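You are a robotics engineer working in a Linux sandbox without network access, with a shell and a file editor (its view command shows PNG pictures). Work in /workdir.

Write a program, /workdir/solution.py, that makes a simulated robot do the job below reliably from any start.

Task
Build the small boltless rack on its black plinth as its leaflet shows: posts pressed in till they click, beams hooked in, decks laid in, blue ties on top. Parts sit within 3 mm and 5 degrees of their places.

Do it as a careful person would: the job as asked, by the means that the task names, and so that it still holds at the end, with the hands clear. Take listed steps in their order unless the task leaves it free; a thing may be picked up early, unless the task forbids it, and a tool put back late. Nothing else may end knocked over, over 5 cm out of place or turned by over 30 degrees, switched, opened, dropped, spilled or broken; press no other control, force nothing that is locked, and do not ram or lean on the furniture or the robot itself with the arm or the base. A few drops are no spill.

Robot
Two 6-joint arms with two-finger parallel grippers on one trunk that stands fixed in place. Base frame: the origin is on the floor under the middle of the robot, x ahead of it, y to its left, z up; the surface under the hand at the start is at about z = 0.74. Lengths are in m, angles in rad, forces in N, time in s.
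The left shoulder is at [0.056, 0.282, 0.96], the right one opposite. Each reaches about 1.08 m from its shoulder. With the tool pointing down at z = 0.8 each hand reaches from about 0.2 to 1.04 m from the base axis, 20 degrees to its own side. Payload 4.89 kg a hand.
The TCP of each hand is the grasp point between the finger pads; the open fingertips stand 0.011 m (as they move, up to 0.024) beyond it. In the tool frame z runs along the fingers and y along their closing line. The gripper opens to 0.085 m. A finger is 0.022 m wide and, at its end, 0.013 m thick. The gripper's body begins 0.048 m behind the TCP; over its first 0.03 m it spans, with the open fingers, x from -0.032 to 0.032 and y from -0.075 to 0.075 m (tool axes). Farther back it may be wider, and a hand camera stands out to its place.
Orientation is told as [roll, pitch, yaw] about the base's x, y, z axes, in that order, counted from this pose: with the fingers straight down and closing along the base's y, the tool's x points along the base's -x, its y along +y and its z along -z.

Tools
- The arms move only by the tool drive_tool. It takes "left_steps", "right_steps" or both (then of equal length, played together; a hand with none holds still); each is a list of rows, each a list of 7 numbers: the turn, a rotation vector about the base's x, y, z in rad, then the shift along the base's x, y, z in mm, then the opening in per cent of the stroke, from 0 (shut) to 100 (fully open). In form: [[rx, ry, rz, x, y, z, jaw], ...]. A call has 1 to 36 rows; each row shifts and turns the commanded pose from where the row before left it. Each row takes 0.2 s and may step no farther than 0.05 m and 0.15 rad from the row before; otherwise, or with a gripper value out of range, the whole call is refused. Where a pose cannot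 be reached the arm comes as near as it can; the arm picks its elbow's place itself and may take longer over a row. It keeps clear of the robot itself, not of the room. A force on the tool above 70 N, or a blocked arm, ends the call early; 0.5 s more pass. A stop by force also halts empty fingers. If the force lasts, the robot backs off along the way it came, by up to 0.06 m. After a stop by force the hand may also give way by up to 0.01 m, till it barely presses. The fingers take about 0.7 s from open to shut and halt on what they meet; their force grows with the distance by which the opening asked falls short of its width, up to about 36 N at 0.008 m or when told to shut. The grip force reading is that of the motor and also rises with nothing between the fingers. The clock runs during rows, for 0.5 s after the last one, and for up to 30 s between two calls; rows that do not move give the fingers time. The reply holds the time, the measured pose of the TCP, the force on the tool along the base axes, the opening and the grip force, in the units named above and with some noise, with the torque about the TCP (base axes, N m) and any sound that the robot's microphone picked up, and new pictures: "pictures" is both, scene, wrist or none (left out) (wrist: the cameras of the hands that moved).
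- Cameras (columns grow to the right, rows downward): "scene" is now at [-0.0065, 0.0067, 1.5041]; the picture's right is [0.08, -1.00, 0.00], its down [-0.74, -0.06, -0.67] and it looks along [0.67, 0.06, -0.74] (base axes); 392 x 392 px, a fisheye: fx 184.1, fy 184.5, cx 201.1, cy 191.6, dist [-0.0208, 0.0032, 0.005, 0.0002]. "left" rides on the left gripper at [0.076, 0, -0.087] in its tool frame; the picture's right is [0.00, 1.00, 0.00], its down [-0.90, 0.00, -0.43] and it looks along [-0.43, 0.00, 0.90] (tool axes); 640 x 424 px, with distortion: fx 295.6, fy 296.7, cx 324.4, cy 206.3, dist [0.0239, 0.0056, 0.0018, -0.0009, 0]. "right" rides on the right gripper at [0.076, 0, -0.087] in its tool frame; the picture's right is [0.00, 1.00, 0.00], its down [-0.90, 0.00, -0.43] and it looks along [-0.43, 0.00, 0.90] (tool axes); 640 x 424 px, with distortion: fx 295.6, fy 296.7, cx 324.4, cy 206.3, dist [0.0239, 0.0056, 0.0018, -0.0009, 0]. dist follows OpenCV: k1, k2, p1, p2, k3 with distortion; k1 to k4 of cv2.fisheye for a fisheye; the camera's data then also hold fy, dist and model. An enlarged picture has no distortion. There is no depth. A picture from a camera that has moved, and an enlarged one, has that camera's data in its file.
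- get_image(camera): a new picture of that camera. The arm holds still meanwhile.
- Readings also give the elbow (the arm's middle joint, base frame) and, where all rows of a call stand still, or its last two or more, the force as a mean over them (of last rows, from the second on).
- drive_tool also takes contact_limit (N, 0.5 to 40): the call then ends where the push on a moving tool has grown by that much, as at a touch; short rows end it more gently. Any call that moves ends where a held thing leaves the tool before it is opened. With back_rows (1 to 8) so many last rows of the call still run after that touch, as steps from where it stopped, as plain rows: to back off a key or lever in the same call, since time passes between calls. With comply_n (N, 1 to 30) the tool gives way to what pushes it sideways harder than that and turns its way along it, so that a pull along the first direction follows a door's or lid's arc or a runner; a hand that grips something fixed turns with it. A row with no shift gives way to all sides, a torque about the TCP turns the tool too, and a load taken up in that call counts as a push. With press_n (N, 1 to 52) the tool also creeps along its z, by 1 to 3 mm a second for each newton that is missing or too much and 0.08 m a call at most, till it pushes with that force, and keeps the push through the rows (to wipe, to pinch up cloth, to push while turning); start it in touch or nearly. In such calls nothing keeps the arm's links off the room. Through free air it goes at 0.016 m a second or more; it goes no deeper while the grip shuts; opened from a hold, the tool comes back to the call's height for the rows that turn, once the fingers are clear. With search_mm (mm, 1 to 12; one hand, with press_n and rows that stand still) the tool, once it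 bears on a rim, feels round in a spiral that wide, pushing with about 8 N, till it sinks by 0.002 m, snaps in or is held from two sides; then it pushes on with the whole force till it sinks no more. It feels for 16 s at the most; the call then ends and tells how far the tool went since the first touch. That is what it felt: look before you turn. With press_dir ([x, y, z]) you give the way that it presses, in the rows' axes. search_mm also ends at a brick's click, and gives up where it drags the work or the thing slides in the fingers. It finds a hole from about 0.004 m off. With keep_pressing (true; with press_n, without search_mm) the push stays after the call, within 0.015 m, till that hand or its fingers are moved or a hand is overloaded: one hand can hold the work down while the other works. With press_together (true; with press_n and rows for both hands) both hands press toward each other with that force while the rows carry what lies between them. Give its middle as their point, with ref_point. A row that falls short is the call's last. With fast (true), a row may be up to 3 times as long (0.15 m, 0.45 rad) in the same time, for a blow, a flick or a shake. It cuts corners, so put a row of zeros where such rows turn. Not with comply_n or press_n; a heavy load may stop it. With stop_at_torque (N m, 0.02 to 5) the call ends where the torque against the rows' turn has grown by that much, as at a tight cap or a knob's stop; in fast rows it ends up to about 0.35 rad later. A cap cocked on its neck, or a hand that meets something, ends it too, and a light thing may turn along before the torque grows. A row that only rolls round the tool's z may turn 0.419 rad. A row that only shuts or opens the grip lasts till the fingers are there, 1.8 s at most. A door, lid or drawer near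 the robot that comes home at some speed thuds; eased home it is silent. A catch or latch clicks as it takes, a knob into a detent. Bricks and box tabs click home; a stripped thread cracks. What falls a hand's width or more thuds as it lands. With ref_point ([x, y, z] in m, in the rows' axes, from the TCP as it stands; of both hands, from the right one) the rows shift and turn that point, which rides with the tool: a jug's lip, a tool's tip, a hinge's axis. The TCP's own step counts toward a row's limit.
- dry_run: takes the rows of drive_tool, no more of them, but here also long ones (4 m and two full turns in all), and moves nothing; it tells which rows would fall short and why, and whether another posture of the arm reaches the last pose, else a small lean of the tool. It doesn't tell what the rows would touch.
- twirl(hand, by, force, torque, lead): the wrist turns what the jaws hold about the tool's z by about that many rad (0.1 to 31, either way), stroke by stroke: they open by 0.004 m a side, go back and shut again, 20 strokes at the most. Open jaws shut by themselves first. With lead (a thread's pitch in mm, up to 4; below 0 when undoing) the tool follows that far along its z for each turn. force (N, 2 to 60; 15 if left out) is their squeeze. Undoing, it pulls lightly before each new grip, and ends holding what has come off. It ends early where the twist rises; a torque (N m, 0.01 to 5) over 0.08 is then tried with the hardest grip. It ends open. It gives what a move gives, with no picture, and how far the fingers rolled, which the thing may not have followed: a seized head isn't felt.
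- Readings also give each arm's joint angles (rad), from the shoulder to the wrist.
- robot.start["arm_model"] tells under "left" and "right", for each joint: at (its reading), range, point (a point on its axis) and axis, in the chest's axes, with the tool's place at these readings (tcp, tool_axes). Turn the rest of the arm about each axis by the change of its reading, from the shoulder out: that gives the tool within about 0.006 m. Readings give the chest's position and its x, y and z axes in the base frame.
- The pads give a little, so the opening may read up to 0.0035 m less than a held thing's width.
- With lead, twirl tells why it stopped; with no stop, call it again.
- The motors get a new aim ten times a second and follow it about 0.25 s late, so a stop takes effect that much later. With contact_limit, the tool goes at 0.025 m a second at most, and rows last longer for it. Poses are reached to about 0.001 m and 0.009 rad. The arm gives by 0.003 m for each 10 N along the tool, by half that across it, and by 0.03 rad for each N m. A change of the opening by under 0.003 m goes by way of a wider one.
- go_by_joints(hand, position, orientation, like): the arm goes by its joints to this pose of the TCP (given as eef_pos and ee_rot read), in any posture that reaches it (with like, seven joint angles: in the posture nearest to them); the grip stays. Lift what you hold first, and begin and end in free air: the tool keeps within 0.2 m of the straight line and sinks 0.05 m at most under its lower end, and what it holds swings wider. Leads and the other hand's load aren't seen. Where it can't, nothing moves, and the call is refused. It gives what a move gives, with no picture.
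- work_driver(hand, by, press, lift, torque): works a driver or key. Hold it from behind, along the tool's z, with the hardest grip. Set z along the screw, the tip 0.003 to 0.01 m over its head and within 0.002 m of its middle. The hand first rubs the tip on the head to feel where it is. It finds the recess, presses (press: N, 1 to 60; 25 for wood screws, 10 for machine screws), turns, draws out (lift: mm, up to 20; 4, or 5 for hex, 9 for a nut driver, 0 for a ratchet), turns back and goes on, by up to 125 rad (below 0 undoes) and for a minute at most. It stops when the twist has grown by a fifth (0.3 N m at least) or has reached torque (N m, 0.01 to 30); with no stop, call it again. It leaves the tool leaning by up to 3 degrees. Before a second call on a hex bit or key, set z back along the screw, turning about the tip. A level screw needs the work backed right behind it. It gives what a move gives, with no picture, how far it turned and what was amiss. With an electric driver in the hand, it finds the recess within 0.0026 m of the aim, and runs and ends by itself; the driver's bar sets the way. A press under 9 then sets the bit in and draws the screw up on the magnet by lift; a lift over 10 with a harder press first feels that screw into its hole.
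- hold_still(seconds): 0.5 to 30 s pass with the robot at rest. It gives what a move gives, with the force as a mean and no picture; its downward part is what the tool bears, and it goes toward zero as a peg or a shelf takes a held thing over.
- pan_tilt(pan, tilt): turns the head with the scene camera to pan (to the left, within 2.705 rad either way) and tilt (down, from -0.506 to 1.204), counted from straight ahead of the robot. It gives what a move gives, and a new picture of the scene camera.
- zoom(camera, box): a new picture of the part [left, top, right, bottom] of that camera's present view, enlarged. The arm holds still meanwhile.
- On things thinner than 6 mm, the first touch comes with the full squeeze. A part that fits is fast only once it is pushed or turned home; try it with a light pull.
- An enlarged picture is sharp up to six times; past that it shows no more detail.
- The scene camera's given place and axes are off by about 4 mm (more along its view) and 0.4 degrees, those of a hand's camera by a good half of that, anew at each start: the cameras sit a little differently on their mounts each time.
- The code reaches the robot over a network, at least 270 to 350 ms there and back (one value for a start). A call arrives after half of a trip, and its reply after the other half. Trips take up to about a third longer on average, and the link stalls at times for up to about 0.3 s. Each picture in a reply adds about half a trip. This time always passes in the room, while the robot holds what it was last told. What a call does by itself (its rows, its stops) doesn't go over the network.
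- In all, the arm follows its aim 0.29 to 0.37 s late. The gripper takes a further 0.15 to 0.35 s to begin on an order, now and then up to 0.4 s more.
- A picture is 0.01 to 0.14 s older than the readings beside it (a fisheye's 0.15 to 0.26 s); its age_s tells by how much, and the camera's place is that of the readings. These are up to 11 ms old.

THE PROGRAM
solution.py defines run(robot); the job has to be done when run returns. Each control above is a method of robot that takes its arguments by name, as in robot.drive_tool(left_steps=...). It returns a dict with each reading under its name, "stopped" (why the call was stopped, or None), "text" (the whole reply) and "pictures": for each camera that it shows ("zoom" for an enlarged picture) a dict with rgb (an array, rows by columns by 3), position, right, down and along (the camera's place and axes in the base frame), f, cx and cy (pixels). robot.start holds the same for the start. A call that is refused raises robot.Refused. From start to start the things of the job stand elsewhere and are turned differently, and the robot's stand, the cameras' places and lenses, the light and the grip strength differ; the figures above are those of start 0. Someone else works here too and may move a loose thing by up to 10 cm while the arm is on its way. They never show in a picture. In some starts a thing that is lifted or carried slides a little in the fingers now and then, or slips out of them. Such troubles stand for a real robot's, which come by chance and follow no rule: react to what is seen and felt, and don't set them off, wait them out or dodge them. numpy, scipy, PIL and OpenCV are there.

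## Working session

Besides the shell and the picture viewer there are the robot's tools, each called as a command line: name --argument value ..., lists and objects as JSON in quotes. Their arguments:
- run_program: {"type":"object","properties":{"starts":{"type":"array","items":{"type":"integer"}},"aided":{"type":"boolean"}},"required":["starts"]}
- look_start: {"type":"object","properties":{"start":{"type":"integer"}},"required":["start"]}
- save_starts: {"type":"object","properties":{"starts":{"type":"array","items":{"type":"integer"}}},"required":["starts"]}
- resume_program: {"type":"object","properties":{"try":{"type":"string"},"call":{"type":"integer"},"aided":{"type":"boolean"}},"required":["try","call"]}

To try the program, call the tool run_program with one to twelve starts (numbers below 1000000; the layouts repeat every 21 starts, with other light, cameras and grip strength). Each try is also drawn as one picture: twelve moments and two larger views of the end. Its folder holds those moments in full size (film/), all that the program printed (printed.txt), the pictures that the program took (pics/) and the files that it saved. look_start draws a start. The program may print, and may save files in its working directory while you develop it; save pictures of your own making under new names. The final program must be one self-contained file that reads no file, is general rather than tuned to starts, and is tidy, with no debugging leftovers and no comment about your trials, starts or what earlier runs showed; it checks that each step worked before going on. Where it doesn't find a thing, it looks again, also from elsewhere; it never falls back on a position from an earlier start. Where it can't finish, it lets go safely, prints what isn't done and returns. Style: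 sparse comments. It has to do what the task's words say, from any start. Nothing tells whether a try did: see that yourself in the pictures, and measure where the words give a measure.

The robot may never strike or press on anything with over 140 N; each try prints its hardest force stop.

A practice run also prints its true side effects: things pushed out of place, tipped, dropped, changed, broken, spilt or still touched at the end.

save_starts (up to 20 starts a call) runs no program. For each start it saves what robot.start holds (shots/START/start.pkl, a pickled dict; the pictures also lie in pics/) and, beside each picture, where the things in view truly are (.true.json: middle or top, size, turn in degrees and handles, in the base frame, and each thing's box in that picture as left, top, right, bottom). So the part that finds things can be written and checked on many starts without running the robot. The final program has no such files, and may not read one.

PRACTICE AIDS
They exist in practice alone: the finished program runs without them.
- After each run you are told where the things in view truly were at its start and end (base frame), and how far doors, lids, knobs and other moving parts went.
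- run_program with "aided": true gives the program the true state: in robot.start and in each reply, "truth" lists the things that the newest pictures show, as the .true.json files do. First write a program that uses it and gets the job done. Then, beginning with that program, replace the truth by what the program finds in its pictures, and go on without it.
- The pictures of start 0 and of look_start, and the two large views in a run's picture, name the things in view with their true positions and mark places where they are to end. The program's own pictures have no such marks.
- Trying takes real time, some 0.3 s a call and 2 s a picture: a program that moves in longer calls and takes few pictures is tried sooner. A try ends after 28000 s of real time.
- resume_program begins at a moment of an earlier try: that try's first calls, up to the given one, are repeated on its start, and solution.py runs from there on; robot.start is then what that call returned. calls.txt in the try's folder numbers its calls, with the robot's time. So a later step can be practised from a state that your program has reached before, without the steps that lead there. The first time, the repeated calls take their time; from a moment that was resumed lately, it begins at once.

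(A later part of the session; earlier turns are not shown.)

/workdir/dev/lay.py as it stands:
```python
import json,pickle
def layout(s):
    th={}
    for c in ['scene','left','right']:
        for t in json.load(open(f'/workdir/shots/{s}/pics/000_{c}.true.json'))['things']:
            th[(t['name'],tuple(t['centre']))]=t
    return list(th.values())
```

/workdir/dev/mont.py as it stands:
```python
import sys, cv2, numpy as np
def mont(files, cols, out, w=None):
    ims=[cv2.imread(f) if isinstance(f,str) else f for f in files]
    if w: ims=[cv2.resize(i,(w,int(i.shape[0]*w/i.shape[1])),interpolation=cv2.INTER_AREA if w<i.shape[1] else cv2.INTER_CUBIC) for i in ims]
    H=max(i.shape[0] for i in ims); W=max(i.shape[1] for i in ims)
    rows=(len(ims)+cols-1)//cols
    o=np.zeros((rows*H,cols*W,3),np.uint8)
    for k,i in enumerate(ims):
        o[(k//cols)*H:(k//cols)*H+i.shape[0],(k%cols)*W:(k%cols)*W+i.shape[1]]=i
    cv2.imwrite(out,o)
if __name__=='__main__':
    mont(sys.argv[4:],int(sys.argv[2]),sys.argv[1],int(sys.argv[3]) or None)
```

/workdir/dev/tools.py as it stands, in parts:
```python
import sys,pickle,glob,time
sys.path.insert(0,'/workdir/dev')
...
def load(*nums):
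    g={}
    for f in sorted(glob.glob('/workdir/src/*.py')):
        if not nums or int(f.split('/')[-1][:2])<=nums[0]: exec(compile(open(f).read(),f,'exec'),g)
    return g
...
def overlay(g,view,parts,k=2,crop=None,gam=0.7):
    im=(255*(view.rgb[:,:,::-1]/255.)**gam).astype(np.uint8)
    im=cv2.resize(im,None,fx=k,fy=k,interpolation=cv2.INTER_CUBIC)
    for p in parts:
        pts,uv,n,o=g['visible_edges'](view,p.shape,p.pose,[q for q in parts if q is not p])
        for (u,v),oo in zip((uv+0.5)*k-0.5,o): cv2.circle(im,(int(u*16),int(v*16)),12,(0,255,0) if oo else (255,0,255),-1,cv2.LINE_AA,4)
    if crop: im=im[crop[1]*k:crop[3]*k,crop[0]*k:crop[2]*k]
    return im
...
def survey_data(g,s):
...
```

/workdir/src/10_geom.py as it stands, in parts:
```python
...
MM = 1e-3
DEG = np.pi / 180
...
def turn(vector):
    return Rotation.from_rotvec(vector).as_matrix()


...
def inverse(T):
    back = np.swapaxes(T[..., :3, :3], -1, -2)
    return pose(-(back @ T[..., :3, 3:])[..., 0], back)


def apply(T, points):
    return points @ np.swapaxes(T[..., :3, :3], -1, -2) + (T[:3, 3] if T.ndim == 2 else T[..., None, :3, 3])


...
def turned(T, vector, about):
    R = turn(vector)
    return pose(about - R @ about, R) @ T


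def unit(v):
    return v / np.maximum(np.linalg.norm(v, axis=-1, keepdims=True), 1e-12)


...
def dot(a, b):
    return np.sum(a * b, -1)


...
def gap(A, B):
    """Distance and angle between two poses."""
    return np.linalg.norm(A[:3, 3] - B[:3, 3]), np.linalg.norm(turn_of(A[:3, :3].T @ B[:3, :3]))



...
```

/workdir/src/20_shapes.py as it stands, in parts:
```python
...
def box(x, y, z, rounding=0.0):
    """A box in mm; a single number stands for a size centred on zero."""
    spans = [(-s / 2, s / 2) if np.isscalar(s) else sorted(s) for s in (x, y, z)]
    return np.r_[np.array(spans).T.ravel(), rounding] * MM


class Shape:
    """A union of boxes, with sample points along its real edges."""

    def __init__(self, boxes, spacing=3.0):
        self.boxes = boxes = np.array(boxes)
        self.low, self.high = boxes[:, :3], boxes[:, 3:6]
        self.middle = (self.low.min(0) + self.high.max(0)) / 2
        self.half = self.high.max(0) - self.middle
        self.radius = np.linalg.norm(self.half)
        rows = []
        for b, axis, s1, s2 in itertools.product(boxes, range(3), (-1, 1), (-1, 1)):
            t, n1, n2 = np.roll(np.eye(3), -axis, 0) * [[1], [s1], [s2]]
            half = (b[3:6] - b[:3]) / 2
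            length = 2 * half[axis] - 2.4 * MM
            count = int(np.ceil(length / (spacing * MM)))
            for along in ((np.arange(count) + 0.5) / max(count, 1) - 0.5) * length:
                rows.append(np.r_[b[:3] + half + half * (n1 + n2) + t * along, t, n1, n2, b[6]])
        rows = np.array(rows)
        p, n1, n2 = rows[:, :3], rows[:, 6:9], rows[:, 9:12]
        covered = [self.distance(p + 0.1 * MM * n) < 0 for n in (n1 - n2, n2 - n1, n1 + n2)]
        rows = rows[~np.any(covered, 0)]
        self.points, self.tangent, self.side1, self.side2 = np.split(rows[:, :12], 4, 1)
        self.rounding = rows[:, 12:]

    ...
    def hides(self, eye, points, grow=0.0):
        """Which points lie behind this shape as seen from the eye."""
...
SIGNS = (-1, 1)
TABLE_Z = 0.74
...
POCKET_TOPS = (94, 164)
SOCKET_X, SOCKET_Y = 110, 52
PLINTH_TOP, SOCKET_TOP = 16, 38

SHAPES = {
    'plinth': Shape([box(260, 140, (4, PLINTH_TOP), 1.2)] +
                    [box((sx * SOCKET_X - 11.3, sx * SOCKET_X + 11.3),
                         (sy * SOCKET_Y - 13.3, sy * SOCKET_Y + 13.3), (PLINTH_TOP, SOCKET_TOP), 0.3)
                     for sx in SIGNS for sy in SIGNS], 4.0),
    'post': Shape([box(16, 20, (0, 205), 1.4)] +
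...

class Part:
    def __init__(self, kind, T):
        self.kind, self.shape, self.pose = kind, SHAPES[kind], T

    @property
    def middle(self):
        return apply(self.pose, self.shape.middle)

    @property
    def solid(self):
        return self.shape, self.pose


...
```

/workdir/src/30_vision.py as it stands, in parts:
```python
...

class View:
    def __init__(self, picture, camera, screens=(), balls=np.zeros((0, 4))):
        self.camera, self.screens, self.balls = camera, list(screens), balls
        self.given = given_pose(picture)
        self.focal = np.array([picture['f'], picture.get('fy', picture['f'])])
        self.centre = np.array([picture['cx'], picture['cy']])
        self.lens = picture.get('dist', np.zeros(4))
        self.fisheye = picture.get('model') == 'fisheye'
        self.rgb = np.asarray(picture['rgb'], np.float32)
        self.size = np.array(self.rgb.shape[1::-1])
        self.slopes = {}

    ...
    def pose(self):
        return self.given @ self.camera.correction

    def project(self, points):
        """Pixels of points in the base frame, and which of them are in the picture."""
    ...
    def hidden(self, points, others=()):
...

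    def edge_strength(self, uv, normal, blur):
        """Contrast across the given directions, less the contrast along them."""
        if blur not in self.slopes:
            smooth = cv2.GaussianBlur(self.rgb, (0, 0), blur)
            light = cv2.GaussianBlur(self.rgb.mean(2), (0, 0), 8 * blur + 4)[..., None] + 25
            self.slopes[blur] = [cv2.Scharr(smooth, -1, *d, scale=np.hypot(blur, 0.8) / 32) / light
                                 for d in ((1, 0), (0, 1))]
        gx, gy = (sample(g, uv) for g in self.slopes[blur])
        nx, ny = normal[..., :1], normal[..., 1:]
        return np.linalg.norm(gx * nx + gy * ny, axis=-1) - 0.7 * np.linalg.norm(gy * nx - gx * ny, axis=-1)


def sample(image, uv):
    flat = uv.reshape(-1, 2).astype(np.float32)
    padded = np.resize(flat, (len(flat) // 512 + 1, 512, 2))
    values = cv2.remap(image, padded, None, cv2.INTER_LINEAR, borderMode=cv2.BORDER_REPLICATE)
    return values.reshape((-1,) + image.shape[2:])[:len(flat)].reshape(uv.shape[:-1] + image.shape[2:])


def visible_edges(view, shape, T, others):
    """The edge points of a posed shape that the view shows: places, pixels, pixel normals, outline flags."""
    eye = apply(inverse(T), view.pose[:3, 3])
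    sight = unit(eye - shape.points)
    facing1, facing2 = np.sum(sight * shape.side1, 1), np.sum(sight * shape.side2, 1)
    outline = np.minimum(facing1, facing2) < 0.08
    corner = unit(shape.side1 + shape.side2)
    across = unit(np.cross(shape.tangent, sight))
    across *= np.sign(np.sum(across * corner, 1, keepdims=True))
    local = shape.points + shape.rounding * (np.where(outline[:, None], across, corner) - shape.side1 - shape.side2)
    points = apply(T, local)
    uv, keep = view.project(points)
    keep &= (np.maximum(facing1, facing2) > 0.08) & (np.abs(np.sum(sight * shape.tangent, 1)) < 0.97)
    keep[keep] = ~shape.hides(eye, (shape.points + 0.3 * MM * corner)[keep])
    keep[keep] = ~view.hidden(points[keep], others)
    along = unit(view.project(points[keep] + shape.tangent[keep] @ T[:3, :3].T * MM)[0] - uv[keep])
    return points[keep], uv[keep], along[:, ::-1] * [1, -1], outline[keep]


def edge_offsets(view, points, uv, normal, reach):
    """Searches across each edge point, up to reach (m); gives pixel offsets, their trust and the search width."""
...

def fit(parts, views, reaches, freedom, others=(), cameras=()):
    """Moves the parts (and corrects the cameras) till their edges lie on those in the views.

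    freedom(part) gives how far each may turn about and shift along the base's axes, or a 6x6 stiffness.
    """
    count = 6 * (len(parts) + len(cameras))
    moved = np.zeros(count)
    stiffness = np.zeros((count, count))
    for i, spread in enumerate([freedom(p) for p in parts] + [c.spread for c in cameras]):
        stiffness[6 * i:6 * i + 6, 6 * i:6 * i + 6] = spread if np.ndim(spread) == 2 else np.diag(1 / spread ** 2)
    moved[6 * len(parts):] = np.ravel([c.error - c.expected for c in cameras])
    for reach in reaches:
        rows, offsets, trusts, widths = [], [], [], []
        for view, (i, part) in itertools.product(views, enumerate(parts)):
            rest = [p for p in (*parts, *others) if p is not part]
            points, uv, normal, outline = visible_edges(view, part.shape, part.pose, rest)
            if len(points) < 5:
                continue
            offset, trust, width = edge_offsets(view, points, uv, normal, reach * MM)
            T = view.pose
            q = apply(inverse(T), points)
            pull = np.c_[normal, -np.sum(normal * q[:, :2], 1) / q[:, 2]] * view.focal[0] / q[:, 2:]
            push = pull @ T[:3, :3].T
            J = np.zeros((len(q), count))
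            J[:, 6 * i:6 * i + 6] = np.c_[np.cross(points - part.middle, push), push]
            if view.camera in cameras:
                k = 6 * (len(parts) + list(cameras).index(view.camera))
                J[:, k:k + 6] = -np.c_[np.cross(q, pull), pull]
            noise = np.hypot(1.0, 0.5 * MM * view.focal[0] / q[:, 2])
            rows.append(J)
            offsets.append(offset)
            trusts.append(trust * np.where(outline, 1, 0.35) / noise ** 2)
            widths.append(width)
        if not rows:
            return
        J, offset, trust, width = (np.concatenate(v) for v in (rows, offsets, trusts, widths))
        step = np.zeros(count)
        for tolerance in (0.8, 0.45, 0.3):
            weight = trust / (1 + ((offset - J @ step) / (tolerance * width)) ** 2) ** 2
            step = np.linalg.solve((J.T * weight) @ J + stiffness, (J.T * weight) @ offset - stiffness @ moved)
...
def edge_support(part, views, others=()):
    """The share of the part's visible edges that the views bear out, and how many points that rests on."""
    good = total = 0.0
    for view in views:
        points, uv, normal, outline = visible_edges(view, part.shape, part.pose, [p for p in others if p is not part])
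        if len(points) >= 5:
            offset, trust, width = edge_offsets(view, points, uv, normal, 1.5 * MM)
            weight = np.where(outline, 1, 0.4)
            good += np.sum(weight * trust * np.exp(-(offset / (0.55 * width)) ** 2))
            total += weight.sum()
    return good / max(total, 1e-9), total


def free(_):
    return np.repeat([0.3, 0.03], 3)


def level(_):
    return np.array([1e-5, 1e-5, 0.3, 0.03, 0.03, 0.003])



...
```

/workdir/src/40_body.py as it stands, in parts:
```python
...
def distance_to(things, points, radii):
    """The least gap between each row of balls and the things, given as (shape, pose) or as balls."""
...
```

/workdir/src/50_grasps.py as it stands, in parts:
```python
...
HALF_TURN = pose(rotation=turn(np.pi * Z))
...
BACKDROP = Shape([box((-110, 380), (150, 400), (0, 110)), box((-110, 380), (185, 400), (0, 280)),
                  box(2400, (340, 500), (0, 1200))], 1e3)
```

```bash
cd /workdir; cat > src/70_find.py <<'E'


# ---------------------------------------------------------------- finding the parts

KINDS = list(SHAPES)
LONG_AXES = {'plinth': X, 'post': Z, 'beam': X, 'deck': X, 'tie': Y}
VOXEL = 5 * MM


def grid(*axes):
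    return np.stack(np.meshgrid(*axes, indexing='ij'), -1)


def ramp(value, zero, one):
    return np.clip((value - zero) / (one - zero), 0, 1)


def tones(rgb):
    logs = np.log(rgb + 4)
    return np.stack([logs[..., 0] - logs[..., 1], logs[..., 2] - logs[..., 1], logs.mean(-1)], -1)


def table_tone(views):
    """The commonest colour of the work surface."""
    spots = grid(np.arange(0.6, 1.1, 0.015), np.arange(-0.42, 0.35, 0.015), [TABLE_Z]).reshape(-1, 3)
    found = []
    for view in views:
        uv, inside = view.project(spots)
        found.append(tones(sample(cv2.blur(view.rgb, (3, 3)), uv[inside & ~view.hidden(spots)])))
    found = np.concatenate(found)
    alike = cdist(found[::20] / [1, 1, 6], found / [1, 1, 6]) < 0.04
    return np.median(found[alike[alike.sum(1).argmax()]], 0)


def likeness(view, rgb):
    """How much each colour looks like each kind of part."""
    red, blue, light = np.moveaxis(tones(rgb) - view.camera.table_tone.astype(np.float32), -1, 0)
    grey = ramp(blue - red, 0.07, 0.15) * ramp(blue - red, 0.5, 0.35)
    return np.stack([grey * ramp(light, -0.4, -0.6), grey * ramp(light, 0.35, 0.05) * ramp(light, -1.4, -0.6),
                     ramp(red, 0.33, 0.45), grey * ramp(light, -0.6, -0.35),
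                     ramp(blue, 0.25, 0.4) * ramp(blue + 0.6 * red, 0.12, 0.25)], -1)


def rod(axis, middle, length, girths):
    """Points along a slim part, and rows of points beside it and beyond its ends."""
    along, *across = np.roll(np.eye(3), -axis, 0)
    rows = [np.outer(np.linspace(-0.4, 0.4, 5) * length, along) + s * g * a for s in SIGNS for g, a in zip(girths, across)]
    ends = np.outer([-1, -1, 1, 1, 1], along) * (length / 2 + 11)
    return [(middle + p) * MM for p in (np.outer(np.linspace(-0.48, 0.48, 16) * length, along), np.concatenate(rows + [ends]))]


def plate(length, width, height):
    """Points within the rim of a flat part, and rows of points round it."""
    line, half = np.linspace(-0.8, 0.8, 5), np.array([length, width, 0]) / 2
    rim = np.concatenate([np.c_[line, s + 0 * line, 0 * line][:, order] for s in SIGNS for order in ([0, 1, 2], [1, 0, 2])])
    return [(height * Z + p) * MM for p in (np.r_[rim * (half - 6), rim[::2] * half / 2], rim * (half + 7))]


CORES = {'plinth': plate(260, 140, 14), 'deck': plate(180, 114, 10), 'post': rod(2, 102.5 * Z, 205, (22, 22)),
         'beam': rod(0, 20 * Z, 203, (15, 20)), 'tie': rod(1, 14 * Z, 130, (22, 21))}


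class Votes:
    """For each voxel of a block, the share of the views in which it has the colour of each kind of part."""

    def __init__(self, views, corner, size, barred=()):
        cells = grid(*(np.arange(1.5 * VOXEL, s, 4 * VOXEL) for s in size))
        coarse = apply(corner, cells.reshape(-1, 3))
        fine = grid(*[(np.arange(4) - 1.5) * VOXEL] * 3).reshape(-1, 3) @ corner[:3, :3].T
        wanted = distance_to(barred, coarse[:, None], 0) > 0
        total = np.zeros((len(coarse), 64, len(KINDS)), np.float32)
        weight = np.full((len(coarse), 64, 1), 0.3, np.float32)
        for view in views:
            seen = view.project(coarse)[1] & wanted
            seen[seen] = ~view.hidden(coarse[seen])
            uv, inside = view.project(coarse[seen, None] + fine)
            u, v = np.moveaxis(np.clip(uv + 0.5, 0, view.size - 1).astype(int), -1, 0)
            total[seen] += likeness(view, cv2.GaussianBlur(view.rgb, (0, 0), 0.7))[v, u] * inside[..., None]
            weight[seen] += inside[..., None]
        votes = (total / weight).reshape(cells.shape[:3] + (4, 4, 4, -1)).transpose(6, 0, 3, 1, 4, 2, 5)
        self.corner, self.votes = corner, dict(zip(KINDS, votes.reshape(-1, *4 * np.array(cells.shape[:3]))))

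    def score(self, kind, poses):
        """How well the part's colour fills it, and not its surroundings, in each pose."""
        inner, outer = (ndimage.map_coordinates(self.votes[kind], apply(inverse(self.corner) @ poses, p).T / VOXEL, order=1)
                        for p in CORES[kind])
        sides = (outer ** 2).reshape(-1, 5, len(poses)).mean(1)
        return inner.mean(0) ** 2 - 0.6 * sides.mean(0) - 0.3 * sides.max(0)

    def best_apart(self, kind, poses, count, apart):
        poses = poses[np.argsort(-self.score(kind, poses))[:3000]]
        axes, middles = poses[:, :3, :3] @ LONG_AXES[kind], apply(poses, SHAPES[kind].middle[None])[:, 0]
        kept, left = [], np.ones(len(poses), bool)
        while left.any() and len(kept) < count:
            i = left.argmax()
            kept.append(i)
            away = middles - middles[i]
            away -= 0.8 * np.outer(away @ axes[i], axes[i])
            left &= np.linalg.norm(away, axis=1) + 0.05 * np.linalg.norm(np.cross(axes, axes[i]), axis=1) > apart
        return poses[kept]

    def guesses(self, kind, count, rng, tries=30000):
        """The best poses for a kind of part: drawn at random round the votes, then improved by trial."""
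        middle, inner, votes = SHAPES[kind].middle, CORES[kind][0], self.votes[kind] ** 2
        flat = kind in ('plinth', 'deck')
        chance = np.maximum(votes - (0 if flat else ndimage.uniform_filter(votes, 13)), 0).astype(float) ** 3 + 1e-12
        if kind != 'post':
            chance[:, :, 8:] *= 0.05
        seeds = np.c_[np.unravel_index(rng.choice(chance.size, tries, p=chance.ravel() / chance.sum()), chance.shape)]
        tilts = rng.choice([0, 0, 0, 90, 90, *range(55, 90, 5)], tries) * DEG * (kind == 'post')
        R = turn(np.outer(rng.uniform(0, 2 * np.pi, tries), Z)) @ turn(np.outer(tilts, X))
        poses = pose(apply(self.corner, seeds * VOXEL) - (R @ rng.choice(inner, tries)[..., None])[..., 0], R)
        poses[rng.random(tries) < {'plinth': 1, 'deck': 0.8}.get(kind, 0), 2, 3] = TABLE_Z
        freedom = np.array([0, 0, 1, 1, 1, 0]) if kind == 'plinth' else 1
        for keep, size in ((160, 1), (160, 1), (80, 1), (80, 0.6), (50, 0.6), (50, 0.4), (30, 0.4), (30, 0.25), (30, 0.15)):
            poses = np.repeat(self.best_apart(kind, poses, keep, 0.012), 40, 0)
            steps = rng.normal(size=(len(poses), 6)) * (rng.random((len(poses), 6)) < 0.5) * freedom * size
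            steps[::40] = 0
            axes = poses[:, :3, :3] @ LONG_AXES[kind] * (not flat)
            spin, shift = (s + k * axes * dot(axes, s)[:, None] for s, k in zip(np.split(steps, 2, 1), (-1, 2.5)))
            R = turn(0.07 * spin) @ poses[:, :3, :3]
            poses = pose(apply(poses, middle[None])[:, 0] + 0.005 * shift - R @ middle, R)
            poses = poses[self.score(kind, poses).reshape(-1, 40).argmax(1) + np.arange(0, len(poses), 40)]
        return self.best_apart(kind, poses, count, 0.02)


def variants(kind, T):
    """The ways a part may lie along the line that its colour fills."""
    core = CORES[kind][0].mean(0)
    along = T[:3, :3] @ LONG_AXES[kind]
    if kind in ('plinth', 'deck'):
        return [T]
    if kind == 'post' and abs(along[2]) > 0.9:
        rotations = turn(np.outer(np.arange(0, 180, 30) * DEG, Z))
    else:
        aside = unit(np.cross(Z, along))
        up = np.cross(along, aside)
        lying = {'post': [np.c_[aside, up, along], np.c_[-aside, up, -along]], 'beam': [np.c_[along, aside, up]],
                 'tie': [np.c_[-aside, along, up]]}[kind]
        rolls = np.arange(4) * (45 if kind == 'post' else 90) * DEG
        rotations = [turn(along * roll) @ R for R in lying for roll in rolls]
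    return [pose(apply(T, core) - R @ core, R) for R in rotations]


def levelled(part):
    """Takes out a tilt that is only noise; tells whether the part stands level."""
    tilt = np.cross(part.pose[:3, 2], Z)
    stands = part.pose[2, 2] > np.cos((2.5 if part.kind in ('post', 'deck') else 12) * DEG) and abs(part.pose[2, 0]) < 0.04
    if stands:
        part.pose = turned(part.pose, unit(tilt) * np.arcsin(np.linalg.norm(tilt)), part.middle)
    return stands


def pin_down(kind, T, views, others):
    """Fits the edges of each variant of a guess; gives the best part and its support."""
    tried = [Part(kind, V) for V in variants(kind, T)]
    views = [v for v in views if v.project(apply(T, CORES[kind][0]))[1].mean() > 0.3]
    for reaches, keep in (((9, 6, 4), 3), ((6, 4, 3, 2), 1)):
        for part in tried:
            fit([part], views, reaches, level if levelled(part) else free, others)
        tried = sorted(tried, key=lambda p: -edge_support(p, views, others)[0])[:keep]
    return tried[0], edge_support(tried[0], views, others)[0]


def overlap(part, others):
    inner = apply(part.pose, CORES[part.kind][0])
    return np.mean(distance_to([p.solid for p in others], inner[:, None], 0) < 3 * MM) > 0.3


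def find_plinth(views, rng):
    """Each camera finds the plinth by itself; the head's camera is then turned to agree with the hands'."""
    found = []
    for camera in dict.fromkeys(v.camera for v in views):
        own = [v for v in views if v.camera is camera]
        camera.table_tone = table_tone(own)
        votes = Votes(own, pose((0.42, -0.55, TABLE_Z + 9 * MM)), (0.8, 1.05, 0.02))
        part, support = max((pin_down('plinth', T, own, ()) for T in votes.guesses('plinth', 2, rng)), key=lambda f: f[1])
        found.append((support, part, own[0]))
    return found
E
cat > dev/f1.py <<'E'
from tools import *
g=load(70); globals().update(g)
rng=np.random.default_rng(0)
for s in map(int,sys.argv[1:]):
    V,cams,parts,tr=survey_data(g,s)
    t=time.time(); out=[]
    pl=[p for p in parts if p.kind=='plinth'][0]
    for sup,p,v in find_plinth(V[4:7],rng): out.append('%s %.2f %s'%(v.who,sup,np.round((p.pose[:3,3]-pl.pose[:3,3])*1000)))
    print('==',s,out,'%.1f'%(time.time()-t)); t=time.time()
E
cd dev; python3 f1.py $(seq 21 41)
```

```text
== 21 ['left 0.75 [ 0. -2. -0.]', 'right 0.78 [ 5. -1. -0.]', 'scene 0.73 [-14.  10. -10.]'] 1.6
== 22 ['left 0.71 [  3. -12.  -2.]', 'right 0.72 [ 2.  2. -1.]', 'scene 0.60 [ 6. -5.  9.]'] 1.3
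== 23 ['left 0.69 [ 1. -1. -3.]', 'right 0.75 [ 5. -2.  4.]', 'scene 0.72 [ 1.  0. -3.]'] 1.2
== 24 ['left 0.69 [-6.  2. -5.]', 'right 0.35 [10. 98. -3.]', 'scene 0.75 [-0.  8. -2.]'] 1.3
== 25 ['left 0.69 [ 3. -4. -4.]', 'right 0.78 [ 3.  2. -0.]', 'scene 0.74 [-3.  4.  2.]'] 1.2
== 26 ['left 0.73 [ 1. -2. -3.]', 'right 0.70 [ 6.  4. -2.]', 'scene 0.72 [-4.  1. -9.]'] 1.3
== 27 ['left 0.64 [ 4. -4. -4.]', 'right 0.28 [370. 326.   3.]', 'scene 0.79 [3. 4. 4.]'] 1.5
== 28 ['left 0.66 [ 7. -3. -1.]', 'right 0.77 [ 2.  1. -2.]', 'scene 0.62 [-1. 10. 12.]'] 1.2
== 29 ['left 0.68 [ 1. -6. -4.]', 'right 0.76 [ 2.  2. -6.]', 'scene 0.59 [10.  1. -1.]'] 1.2
== 30 ['left 0.74 [ 2. -2. -0.]', 'right 0.81 [ 3.  8. -0.]', 'scene 0.71 [-0.  0.  4.]'] 1.2
== 31 ['left 0.68 [ 0. -4. -7.]', 'right 0.80 [-1. 11.  0.]', 'scene 0.69 [ 9. -2.  5.]'] 1.1
== 32 ['left 0.74 [ 4. -6. -3.]', 'right 0.76 [-0. -1. -5.]', 'scene 0.77 [ 2.  2. -4.]'] 1.2
== 33 ['left 0.75 [-4. -1. -1.]', 'right 0.32 [438. 354.   0.]', 'scene 0.74 [ 5. -2. -4.]'] 1.1
== 34 ['left 0.67 [ 4.  0. -1.]', 'right 0.78 [ 8.  3. -2.]', 'scene 0.72 [ 3. -1. -1.]'] 1.1
== 35 ['left 0.74 [ 2. -6. -4.]', 'right 0.78 [ 4.  2. -3.]', 'scene 0.69 [ 7. -5.  9.]'] 1.2
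== 36 ['left 0.55 [ 2. -4. -3.]', 'right 0.83 [ 5.  7. -1.]', 'scene 0.63 [ 6. 11.  1.]'] 1.2
== 37 ['left 0.77 [ 2. -1.  2.]', 'right 0.81 [ 0. -2.  5.]', 'scene 0.71 [-1.  9. -4.]'] 1.2
== 38 ['left 0.64 [-0. -2.  2.]', 'right 0.76 [ 4.  2. -2.]', 'scene 0.74 [-3. -0.  0.]'] 1.2
== 39 ['left 0.81 [ 5. -3. -2.]', 'right 0.79 [2. 1. 1.]', 'scene 0.74 [-3. -9. -4.]'] 1.2
== 40 ['left 0.56 [ 1. -1. -1.]', 'right 0.83 [ 5.  2. -5.]', 'scene 0.67 [10. -4. -2.]'] 1.1
== 41 ['left 0.69 [ 1. -3.  0.]', 'right 0.77 [ 1.  6. -0.]', 'scene 0.74 [-2.  3. -6.]'] 1.3
```

```bash
cd /workdir; python3 - <<'E'
s=open('src/70_find.py').read()
s=s[:s.index('def find_plinth')]+'''def find_plinth(views, rng):
    votes = Votes(views, pose((0.42, -0.55, TABLE_Z + 9 * MM)), (0.8, 1.05, 0.02))
    part, support = max((pin_down('plinth', T, views, ()) for T in votes.guesses('plinth', 3, rng)), key=lambda f: f[1])
    if part.pose[0, 1] < 0:
        part.pose = part.pose @ HALF_TURN
    return part if support > 0.45 else None


def find_parts(views, rack, known, wanted, rng):
    """Looks for the wanted number of each kind of part on the table round the rack."""
    votes = Votes(views, rack.pose @ pose((-0.54, -0.42, 2 * MM)), (1.06, 0.78, 0.22), [(BACKDROP, rack.pose)])
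    found = []
    for kind in ('deck', 'beam', 'tie', 'post'):
        fitted = []
        for T in votes.guesses(kind, 12, rng) if wanted.get(kind) else ():
            others = [rack, *known, *found, *(p for p, support in fitted if support > 0.5)]
            if not overlap(Part(kind, T), others):
                part, support = pin_down(kind, T, views, others)
                fitted.append((part, support * (not overlap(part, others))))
                if DEBUG: DEBUG(part, support, votes.score(kind, T[None])[0], votes.score(kind, part.pose[None])[0])
        found += [p for p, support in sorted(fitted, key=lambda f: -f[1])[:wanted.get(kind)] if support > 0.4]
    return found
DEBUG=None
'''
s=s.replace("level if levelled(part) else free","level if levelled(part) else free")
open('src/70_find.py','w').write(s)
s=open('src/30_vision.py').read()
s=s.replace("""def level(_):
    return np.array([1e-5, 1e-5, 0.3, 0.03, 0.03, 0.003])

""","""def level(part):
    return np.array([1e-5, 1e-5, 0.3, 0.03, 0.03, 1e-4 if part.kind == 'plinth' else 0.003])
""")
open('src/30_vision.py','w').write(s)
E
cat > dev/f1.py <<'E'
from tools import *
g=load(70); globals().update(g)
def err(p,parts):
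    q=min((q for q in parts if q.kind==p.kind),key=lambda q:np.linalg.norm(q.middle-p.middle))
    a=min(gap(p.pose,q.pose@F)[1] for F in (np.eye(4),HALF_TURN))
    return np.linalg.norm(q.middle-p.middle)*1000,np.degrees(a)
for s in map(int,sys.argv[1:]):
    rng=np.random.default_rng(0)
    V,cams,parts,tr=survey_data(g,s); V=V[4:]
    t=time.time()
    for c in cams.values(): c.table_tone=table_tone([v for v in V if v.camera is c])
    own=find_plinth([V[2]],rng); H=[v for v in V if v.who!='scene']; rack=find_plinth(H,rng)
    eye=inverse(V[2].pose); cams['scene'].error=np.r_[np.cross(unit(apply(eye,rack.middle)),unit(apply(eye,own.middle)))*-1,0,0,0]
    fit([rack],V,(8,6,4,3,2,2),level,cameras=list(cams.values()))
    log=[]; g['DEBUG']=lambda p,sup,a,b: log.append('%s%s %.2f v%.2f,%.2f'%(p.kind[0],'(%d,%d)'%err(p,parts),sup,a,b))
    F=find_parts(V,rack,[],dict(post=4,beam=4,deck=2,tie=2),rng)
    fit([rack]+F,V,(4,3,2,2),lambda p:level(p) if levelled(p) else free(p),cameras=list(cams.values()))
    print('==',s,'%.1fs'%(time.time()-t),len(F),' '.join('%s(%.1f,%.0f)'%(p.kind[0],*err(p,parts)) for p in [rack]+F))
    if len(sys.argv)<5: print('  ',' | '.join(log))
    pickle.dump(([(p.kind,p.pose) for p in [rack]+F],{k:c.error for k,c in cams.items()}),open(f'/tmp/found{s}.pkl','wb'))
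E
cd dev; export OMP_NUM_THREADS=1 OPENBLAS_NUM_THREADS=1; python3 f1.py 21 24 > /tmp/a & python3 f1.py 29 37 >/tmp/b; wait; cat /tmp/a /tmp/b
```

```text
== 29 34.9s 11 p(1.7,0) d(2.9,1) d(2.6,0) b(1.2,0) b(1.4,0) b(13.8,176) b(2.1,0) t(1.0,0) t(1.2,1) p(0.6,0) p(2.6,1) p(2.6,95)
   d(2,0) 0.70 v0.91,0.90 | d(2,0) 0.70 v0.85,0.85 | d(2,0) 0.76 v0.63,0.85 | d(2,0) 0.68 v0.62,0.90 | d(5,7) 0.39 v0.58,0.76 | d(234,88) 0.17 v0.44,0.39 | d(238,85) 0.19 v0.41,0.11 | d(533,62) 0.06 v0.39,0.19 | d(277,81) 0.18 v0.38,0.14 | b(1,0) 0.66 v0.82,0.77 | b(1,0) 0.63 v0.80,0.71 | b(0,0) 0.76 v0.68,0.66 | b(13,174) 0.65 v0.68,0.60 | b(322,94) 0.42 v0.14,0.10 | b(308,171) 0.28 v0.10,0.03 | t(0,0) 0.57 v0.72,0.59 | t(2,0) 0.51 v0.67,0.64 | t(8,79) 0.31 v0.24,0.32 | t(349,60) 0.25 v0.20,0.16 | t(50,91) 0.25 v0.19,0.15 | t(321,166) 0.23 v0.14,-0.06 | t(333,175) 0.25 v0.14,-0.01 | t(387,112) 0.22 v0.13,0.09 | p(10,50) 0.38 v0.77,0.67 | p(2,95) 0.53 v0.68,0.64 | p(0,0) 0.59 v0.67,0.46 | p(2,0) 0.59 v0.65,0.59 | p(277,119) 0.35 v0.42,0.35 | p(36,112) 0.29 v0.40,0.30 | p(262,82) 0.30 v0.37,0.23 | p(618,115) 0.21 v0.36,0.35 | p(120,78) 0.20 v0.36,0.20
== 37 28.7s 12 p(2.5,0) d(3.0,0) d(2.7,0) b(1.4,0) b(1.3,0) b(1.4,0) b(13.3,176) t(1.0,0) t(0.8,0) p(1.6,1) p(0.5,1) p(1.0,166) p(0.9,0)
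   d(3,0) 0.73 v0.92,0.91 | d(2,0) 0.73 v0.86,0.85 | d(2,0) 0.64 v0.58,0.92 | d(258,7) 0.21 v0.55,0.21 | d(277,13) 0.08 v0.52,0.39 | d(309,7) 0.10 v0.51,0.24 | d(256,20) 0.06 v0.43,0.38 | d(296,13) 0.05 v0.42,0.10 | d(244,21) 0.07 v0.41,0.32 | d(250,23) 0.21 v0.39,0.22 | b(1,0) 0.71 v0.76,0.64 | b(1,0) 0.79 v0.66,0.59 | b(1,0) 0.77 v0.65,0.50 | b(13,175) 0.69 v0.63,0.46 | b(38,27) 0.28 v0.22,0.05 | b(14,175) 0.30 v0.22,0.19 | t(9,0) 0.43 v0.50,0.40 | t(1,0) 0.62 v0.46,0.43 | t(1,0) 0.51 v0.42,0.38 | t(442,115) 0.26 v0.26,0.18 | t(439,81) 0.23 v0.21,0.17 | t(444,99) 0.27 v0.20,0.17 | t(335,173) 0.30 v0.18,0.05 | t(30,34) 0.27 v0.16,0.14 | t(312,173) 0.27 v0.16,0.07 | t(448,97) 0.26 v0.16,0.14 | p(0,0) 0.65 v0.79,0.57 | p(0,0) 0.66 v0.73,0.56 | p(1,0) 0.66 v0.72,0.65 | p(1,166) 0.66 v0.65,0.57 | p(791,102) 0.42 v0.53,0.00 | p(698,97) 0.38 v0.50,0.20 | p(752,117) 0.39 v0.50,0.00 | p(629,97) 0.39 v0.49,0.13 | p(579,92) 0.38 v0.48,0.30 | p(579,92) 0.38 v0.48,0.31 | p(317,49) 0.20 v0.40,0.32 | p(302,64) 0.14 v0.39,0.33Traceback (most recent call last):
  File "/workdir/dev/f1.py", line 13, in <module>
    eye=inverse(V[2].pose); cams['scene'].error=np.r_[np.cross(unit(apply(eye,rack.middle)),unit(apply(eye,own.middle)))*-1,0,0,0]
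                                                                              ^^^^^^^^^^^
AttributeError: 'NoneType' object has no attribute 'middle'
```

```bash
cd /workdir; python3 - <<'E'
s=open('src/30_vision.py').read()
s=s.replace("""def level(part):
    return np.array([1e-5, 1e-5, 0.3, 0.03, 0.03, 1e-4 if part.kind == 'plinth' else 0.003])
""","""def level(_):
    return np.array([1e-5, 1e-5, 0.3, 0.03, 0.03, 0.003])


def on_table(_):
    return np.array([1e-5, 1e-5, 0.1, 0.01, 0.01, 1e-4])
""")
open('src/30_vision.py','w').write(s)
E
cd dev; cat > f3.py <<'E'
from tools import *
g=load(70); globals().update(g)
s=int(sys.argv[1]); V,cams,parts,tr=survey_data(g,s); F,E=pickle.load(open(f'/tmp/found{s}.pkl','rb'))
for k in E: cams[k].error=E[k]
F=[Part(*f) for f in F]; ims=[]
for a in sys.argv[2:]:
    a=list(map(int,a.split(':'))); ims.append(overlay(g,V[a[0]],F,3,a[1:] or None))
mont(ims,2,'m.png',850)
E
python3 f3.py 29 7 9:250:60:640:380
```

```text
(no output)
```

View /workdir/dev/m.png

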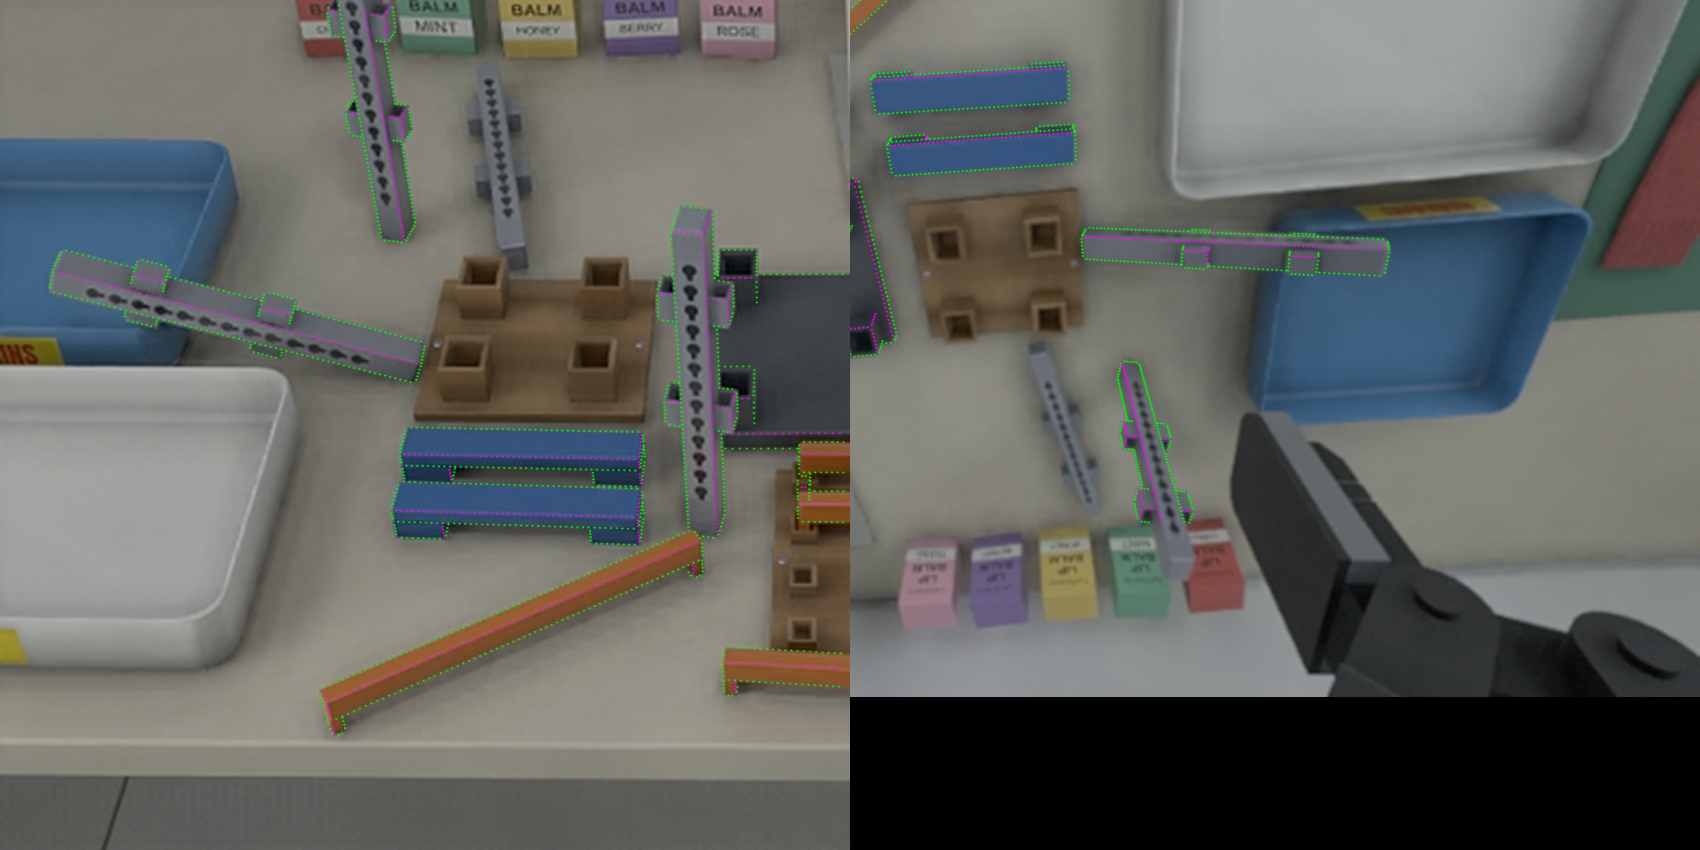

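```bash
cd /workdir; python3 - <<'E'
s=open('src/20_shapes.py').read()
s=s.replace('''    def __init__(self, boxes, spacing=3.0):
        self.boxes = boxes = np.array(boxes)''','''    def __init__(self, boxes, spacing=3.0, colours=0):
        self.boxes = boxes = np.c_[np.array(boxes)[:, :7], np.broadcast_to(colours, len(boxes))]''')
s=s.replace("t, n1, n2, b[6]])","t, n1, n2, b[6:]])")
s=s.replace("self.rounding = rows[:, 12:]","self.rounding, self.colours = rows[:, 12:13], rows[:, 13].astype(int)")
a=s.index("SHAPES = {"); b=s.index("class Part")
s=s[:a]+'''BOXES = {
    'plinth': [box(260, 140, (4, PLINTH_TOP), 1.2)] +
              [box((sx * SOCKET_X - 11.3, sx * SOCKET_X + 11.3), (sy * SOCKET_Y - 13.3, sy * SOCKET_Y + 13.3),
                   (PLINTH_TOP, SOCKET_TOP), 0.3) for sx in SIGNS for sy in SIGNS],
    'post': [box(16, 20, (0, 205), 1.4)] +
            [box((s * 8, s * 17.4), 13.6, (top - 17.5, top), 0.3) for s in SIGNS for top in POCKET_TOPS],
    'beam': [box(203, 10, (13, 27), 0.8)] + [box((s * 95.5, s * 101.5), 8, (0, 13), 0.8) for s in SIGNS],
    'deck': [box(180, 114, (8, 11), 0.4), box(172, 92, (0, 8), 1.5), box(4, 100, (11, 35), 1.0)],
    'tie': [box(22, 130, (12, 21), 1.0)] + [box(21.5, (s * 39, s * 64.8), (0, 12), 0.3) for s in SIGNS],
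}
KINDS = list(BOXES)
SHAPES = {kind: Shape(BOXES[kind], 3.5, i) for i, kind in enumerate(KINDS)}


'''+s[b:]
open('src/20_shapes.py','w').write(s)

f=open('src/70_find.py').read()
a=f.index("def ramp("); b=f.index("def table_tone"); c=f.index("def likeness"); d=f.index("def rod(")
helpers=f[a:b]
f=f[:a]+f[b:c]+f[d:]
f=f.replace("KINDS = list(SHAPES)\n","")
f=f.replace("likeness(view, cv2.GaussianBlur(view.rgb, (0, 0), 0.7))[v, u] * inside[..., None]","view.likeness(uv) * inside[..., None]")
f=f.replace("            u, v = np.moveaxis(np.clip(uv + 0.5, 0, view.size - 1).astype(int), -1, 0)\n","")
f=f.replace('''        tried = sorted(tried, key=lambda p: -edge_support(p, views, others)[0])[:keep]''','''        tried = sorted(tried, key=lambda p: -edge_support(p, views, others)[0] - 0.05 * (p.pose[2, 2] > 0.99))[:keep]''')
open('src/70_find.py','w').write(f)

s=open('src/30_vision.py').read()
s=s.replace("class View:",helpers+"class View:")
s=s.replace("self.slopes = {}","self.slopes, self.colours = {}, None")
s=s.replace('''    def edge_strength(''','''    def likeness(self, uv):
        """How much these pixels look like each kind of part, judged against the colour of the table."""
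        if self.colours is None:
            red, blue, light = np.moveaxis(tones(cv2.GaussianBlur(self.rgb, (0, 0), 0.7)) - self.camera.table_tone, -1, 0)
            grey = ramp(blue - red, 0.07, 0.15) * ramp(blue - red, 0.5, 0.35)
            self.colours = np.dstack([grey * ramp(light, -0.4, -0.6),
                                      grey * ramp(light, 0.35, 0.05) * ramp(light, -1.4, -0.6),
                                      ramp(red, 0.33, 0.45),
                                      grey * ramp(light, -0.6, -0.35),
                                      ramp(blue, 0.25, 0.4) * ramp(blue + 0.6 * red, 0.12, 0.25)]).astype(np.float32)
        u, v = np.moveaxis(np.clip(uv + 0.5, 0, self.size - 1).astype(int), -1, 0)
        return self.colours[v, u]

    def edge_strength(''')
a=s.index("def visible_edges"); b=s.index("def fit(")
s=s[:a]+'''class Edges:
    """The edge points of a part that a view shows, with their pixels and outward pixel normals."""

    def __init__(self, view, part, others):
        shape, T = part.solid
        eye = apply(inverse(T), view.pose[:3, 3])
        sight = unit(eye - shape.points)
        facing = np.array([dot(sight, shape.side1), dot(sight, shape.side2)])
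        outline = facing.min(0) < 0.08
        corner = unit(shape.side1 + shape.side2)
        across = unit(np.cross(shape.tangent, sight))
        across *= np.where(dot(across, corner) < 0, -1, 1)[:, None]
        points = apply(T, shape.points + shape.rounding * (np.where(outline[:, None], across, corner) - shape.side1 - shape.side2))
        uv, keep = view.project(points)
        keep &= (facing.max(0) > 0.08) & (np.abs(dot(sight, shape.tangent)) < 0.97)
        keep[keep] = ~shape.hides(eye, (shape.points + 0.3 * MM * corner)[keep])
        keep[keep] = ~view.hidden(points[keep], [p for p in others if p is not part])
        self.view, self.points, self.uv = view, points[keep], uv[keep]
        self.outline, self.colours = outline[keep], shape.colours[keep]
        along, out = view.project(self.points + MM * np.array([shape.tangent, across])[:, keep] @ T[:3, :3].T)[0] - self.uv
        normal = unit(along)[:, ::-1] * [1, -1]
        self.normal = normal * np.where(dot(normal, out) < 0, -1, 1)[:, None]

    def search(self, reach):
        """Looks across each edge point, up to reach (m); gives pixel offsets, their trust and the search width."""
        view, normal, rows = self.view, self.normal[:, None], np.arange(len(self.uv))
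        scale = view.focal[0] / apply(inverse(view.pose), self.points)[:, 2]
        width = np.clip(reach * scale, 1.5, 40)
        blur = float(np.clip(2.0 ** np.round(np.log2(np.median(width) / 6)), 0.5, 4))
        steps = np.linspace(-1, 1, 25)
        probes = self.uv[:, None] + (width[:, None] * steps)[..., None] * normal
        strength = view.edge_strength(probes, normal, blur)
        aside = normal * np.maximum(1.5 * MM * scale, 1.6)[:, None, None]
        inner, outer = (view.likeness(probes + s * aside)[rows, :, self.colours] for s in SIGNS)
        fitting = np.where(self.outline[:, None], 0.15 + 0.85 * inner * (1 - 0.5 * outer), 0.15 + 0.25 * np.minimum(inner, outer))
        mid = strength[:, 1:-1]
        peaks = (mid >= strength[:, :-2]) & (mid > strength[:, 2:]) & (mid > 0)
        merit = np.where(peaks, np.sqrt(np.abs(mid)) * (fitting * np.exp(-1.5 * steps ** 2))[:, 1:-1], 0)
        best = merit.argmax(1) + 1
        a, b, c = (strength[rows, best + k] for k in (-1, 0, 1))
        fine = np.clip(0.5 * (a - c) / np.minimum(a - 2 * b + c, -1e-9), -0.5, 0.5)
        trust = np.where(merit.max(1) > 0, b * b / (b * b + 0.02 ** 2), 0) * fitting[rows, best]
        return (steps[best] + fine / 12) * width, trust, width


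'''+s[b:]
s=s.replace('''            rest = [p for p in (*parts, *others) if p is not part]
            points, uv, normal, outline = visible_edges(view, part.shape, part.pose, rest)
            if len(points) < 5:
                continue
            offset, trust, width = edge_offsets(view, points, uv, normal, reach * MM)
            T = view.pose
''','''            edges = Edges(view, part, {*parts, *others})
            if len(edges.uv) < 5:
                continue
            offset, trust, width = edges.search(reach * MM)
            T, points, normal = view.pose, edges.points, edges.normal
''')
s=s.replace("trust * np.where(outline, 1, 0.35) / noise ** 2","trust / noise ** 2")
s=s.replace('''        points, uv, normal, outline = visible_edges(view, part.shape, part.pose, [p for p in others if p is not part])
        if len(points) >= 5:
            offset, trust, width = edge_offsets(view, points, uv, normal, 1.5 * MM)
            weight = np.where(outline, 1, 0.4)
            good += np.sum(weight * trust * np.exp(-(offset / (0.55 * width)) ** 2))
            total += weight.sum()''','''        edges = Edges(view, part, others)
        if len(edges.uv) >= 5:
            offset, trust, width = edges.search(1.5 * MM)
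            good += np.sum(trust * np.exp(-(offset / (0.55 * width)) ** 2))
            total += np.where(edges.outline, 1, 0.4).sum()''')
open('src/30_vision.py','w').write(s)
s=open('dev/tools.py').read()
s=s.replace("pts,uv,n,o=g['visible_edges'](view,p.shape,p.pose,[q for q in parts if q is not p])","e=g['Edges'](view,p,parts); uv,o=e.uv,e.outline")
s=s.replace("import sys,pickle,glob,time","import os; os.environ['OMP_NUM_THREADS']=os.environ['OPENBLAS_NUM_THREADS']='1'\nimport sys,pickle,glob,time")
open('dev/tools.py','w').write(s)
s=open('dev/f1.py').read()
s=s.replace("(8,6,4,3,2,2),level,","(8,6,4,3,2,2),on_table,").replace("lambda p:level(p) if","lambda p:on_table(p) if p is rack else level(p) if")
open('dev/f1.py','w').write(s)
s=open('src/70_find.py').read()
s=s.replace("support > 0.45","support > 0.35").replace("support > 0.5)","support > 0.4)").replace("if support > 0.4]","if support > 0.3]")
open('src/70_find.py','w').write(s)
E
cd dev;python3 f1.py 21 24 > /tmp/a & python3 f1.py 29 37 >/tmp/b; wait; cat /tmp/a /tmp/b
```

```text
== 29 36.1s 12 p(1.8,0) d(2.7,0) d(3.3,1) b(0.9,1) b(1.1,0) b(1.8,0) b(1.6,0) t(1.4,1) t(1.4,0) p(3.6,1) p(3.8,1) p(2.7,95) p(1.1,0)
   d(2,0) 0.57 v0.90,0.90 | d(3,0) 0.57 v0.85,0.83 | d(2,0) 0.58 v0.60,0.90 | d(5,8) 0.27 v0.55,0.71 | d(4,5) 0.31 v0.52,0.75 | d(540,5) 0.04 v0.44,0.03 | d(228,89) 0.11 v0.43,0.32 | d(27,17) 0.16 v0.42,0.34 | b(2,0) 0.55 v0.80,0.77 | b(2,0) 0.52 v0.74,0.70 | b(2,0) 0.62 v0.71,0.68 | b(2,0) 0.50 v0.64,0.58 | b(226,151) 0.22 v0.13,0.03 | t(3,0) 0.48 v0.73,0.59 | t(2,0) 0.51 v0.67,0.60 | t(18,167) 0.15 v0.19,-0.09 | t(360,56) 0.03 v0.18,0.04 | t(373,46) 0.09 v0.15,0.02 | t(381,71) 0.09 v0.13,0.11 | t(411,159) 0.18 v0.12,-0.03 | t(430,134) 0.20 v0.10,-0.03 | p(4,1) 0.45 v0.76,0.55 | p(3,95) 0.43 v0.70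,0.65 | p(4,0) 0.50 v0.67,0.60 | p(2,0) 0.42 v0.65,0.46 | p(447,140) 0.07 v0.43,0.28 | p(292,106) 0.11 v0.43,0.21 | p(335,128) 0.13 v0.37,0.28 | p(280,96) 0.20 v0.35,0.26 | p(59,110) 0.24 v0.35,0.21
== 37 34.6s 12 p(3.5,0) d(3.0,0) d(3.5,0) b(2.0,0) b(1.8,0) b(1.7,0) b(1.2,1) t(1.1,0) t(1.3,0) p(1.7,1) p(1.4,0) p(1.5,166) p(0.9,1)
   d(3,0) 0.64 v0.92,0.91 | d(3,0) 0.64 v0.85,0.84 | d(265,0) 0.15 v0.51,0.00 | d(295,17) 0.06 v0.49,0.05 | d(327,3) 0.07 v0.46,0.00 | d(24,25) 0.12 v0.46,0.21 | d(259,7) 0.09 v0.46,0.01 | d(507,19) 0.04 v0.45,0.30 | d(254,6) 0.07 v0.44,0.21 | b(2,0) 0.59 v0.77,0.64 | b(2,0) 0.54 v0.66,0.49 | b(2,0) 0.58 v0.65,0.59 | b(1,0) 0.45 v0.63,0.48 | b(18,92) 0.14 v0.22,0.15 | t(9,4) 0.34 v0.51,0.41 | t(1,0) 0.51 v0.47,0.44 | t(1,0) 0.40 v0.42,0.38 | t(446,160) 0.16 v0.24,0.19 | t(454,72) 0.12 v0.19,0.11 | t(449,157) 0.12 v0.19,0.18 | t(325,50) 0.11 v0.18,0.06 | t(51,0) 0.22 v0.17,0.16 | t(443,68) 0.12 v0.17,0.12 | t(454,50) 0.09 v0.16,0.11 | t(324,100) 0.24 v0.15,0.05 | p(1,0) 0.50 v0.79,0.57 | p(1,0) 0.46 v0.72,0.56 | p(1,0) 0.56 v0.72,0.65 | p(1,166) 0.49 v0.65,0.58 | p(767,104) 0.44 v0.53,0.00 | p(698,97) 0.29 v0.50,0.18 | p(714,90) 0.29 v0.50,0.30 | p(628,93) 0.29 v0.49,0.25 | p(582,92) 0.30 v0.48,0.30 | p(581,92) 0.30 v0.46,0.30 | p(581,92) 0.30 v0.44,0.30 | p(306,68) 0.12 v0.42,0.29Traceback (most recent call last):
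  File "/workdir/dev/f1.py", line 13, in <module>
    eye=inverse(V[2].pose); cams['scene'].error=np.r_[np.cross(unit(apply(eye,rack.middle)),unit(apply(eye,own.middle)))*-1,0,0,0]
                                                                              ^^^^^^^^^^^
AttributeError: 'NoneType' object has no attribute 'middle'
```

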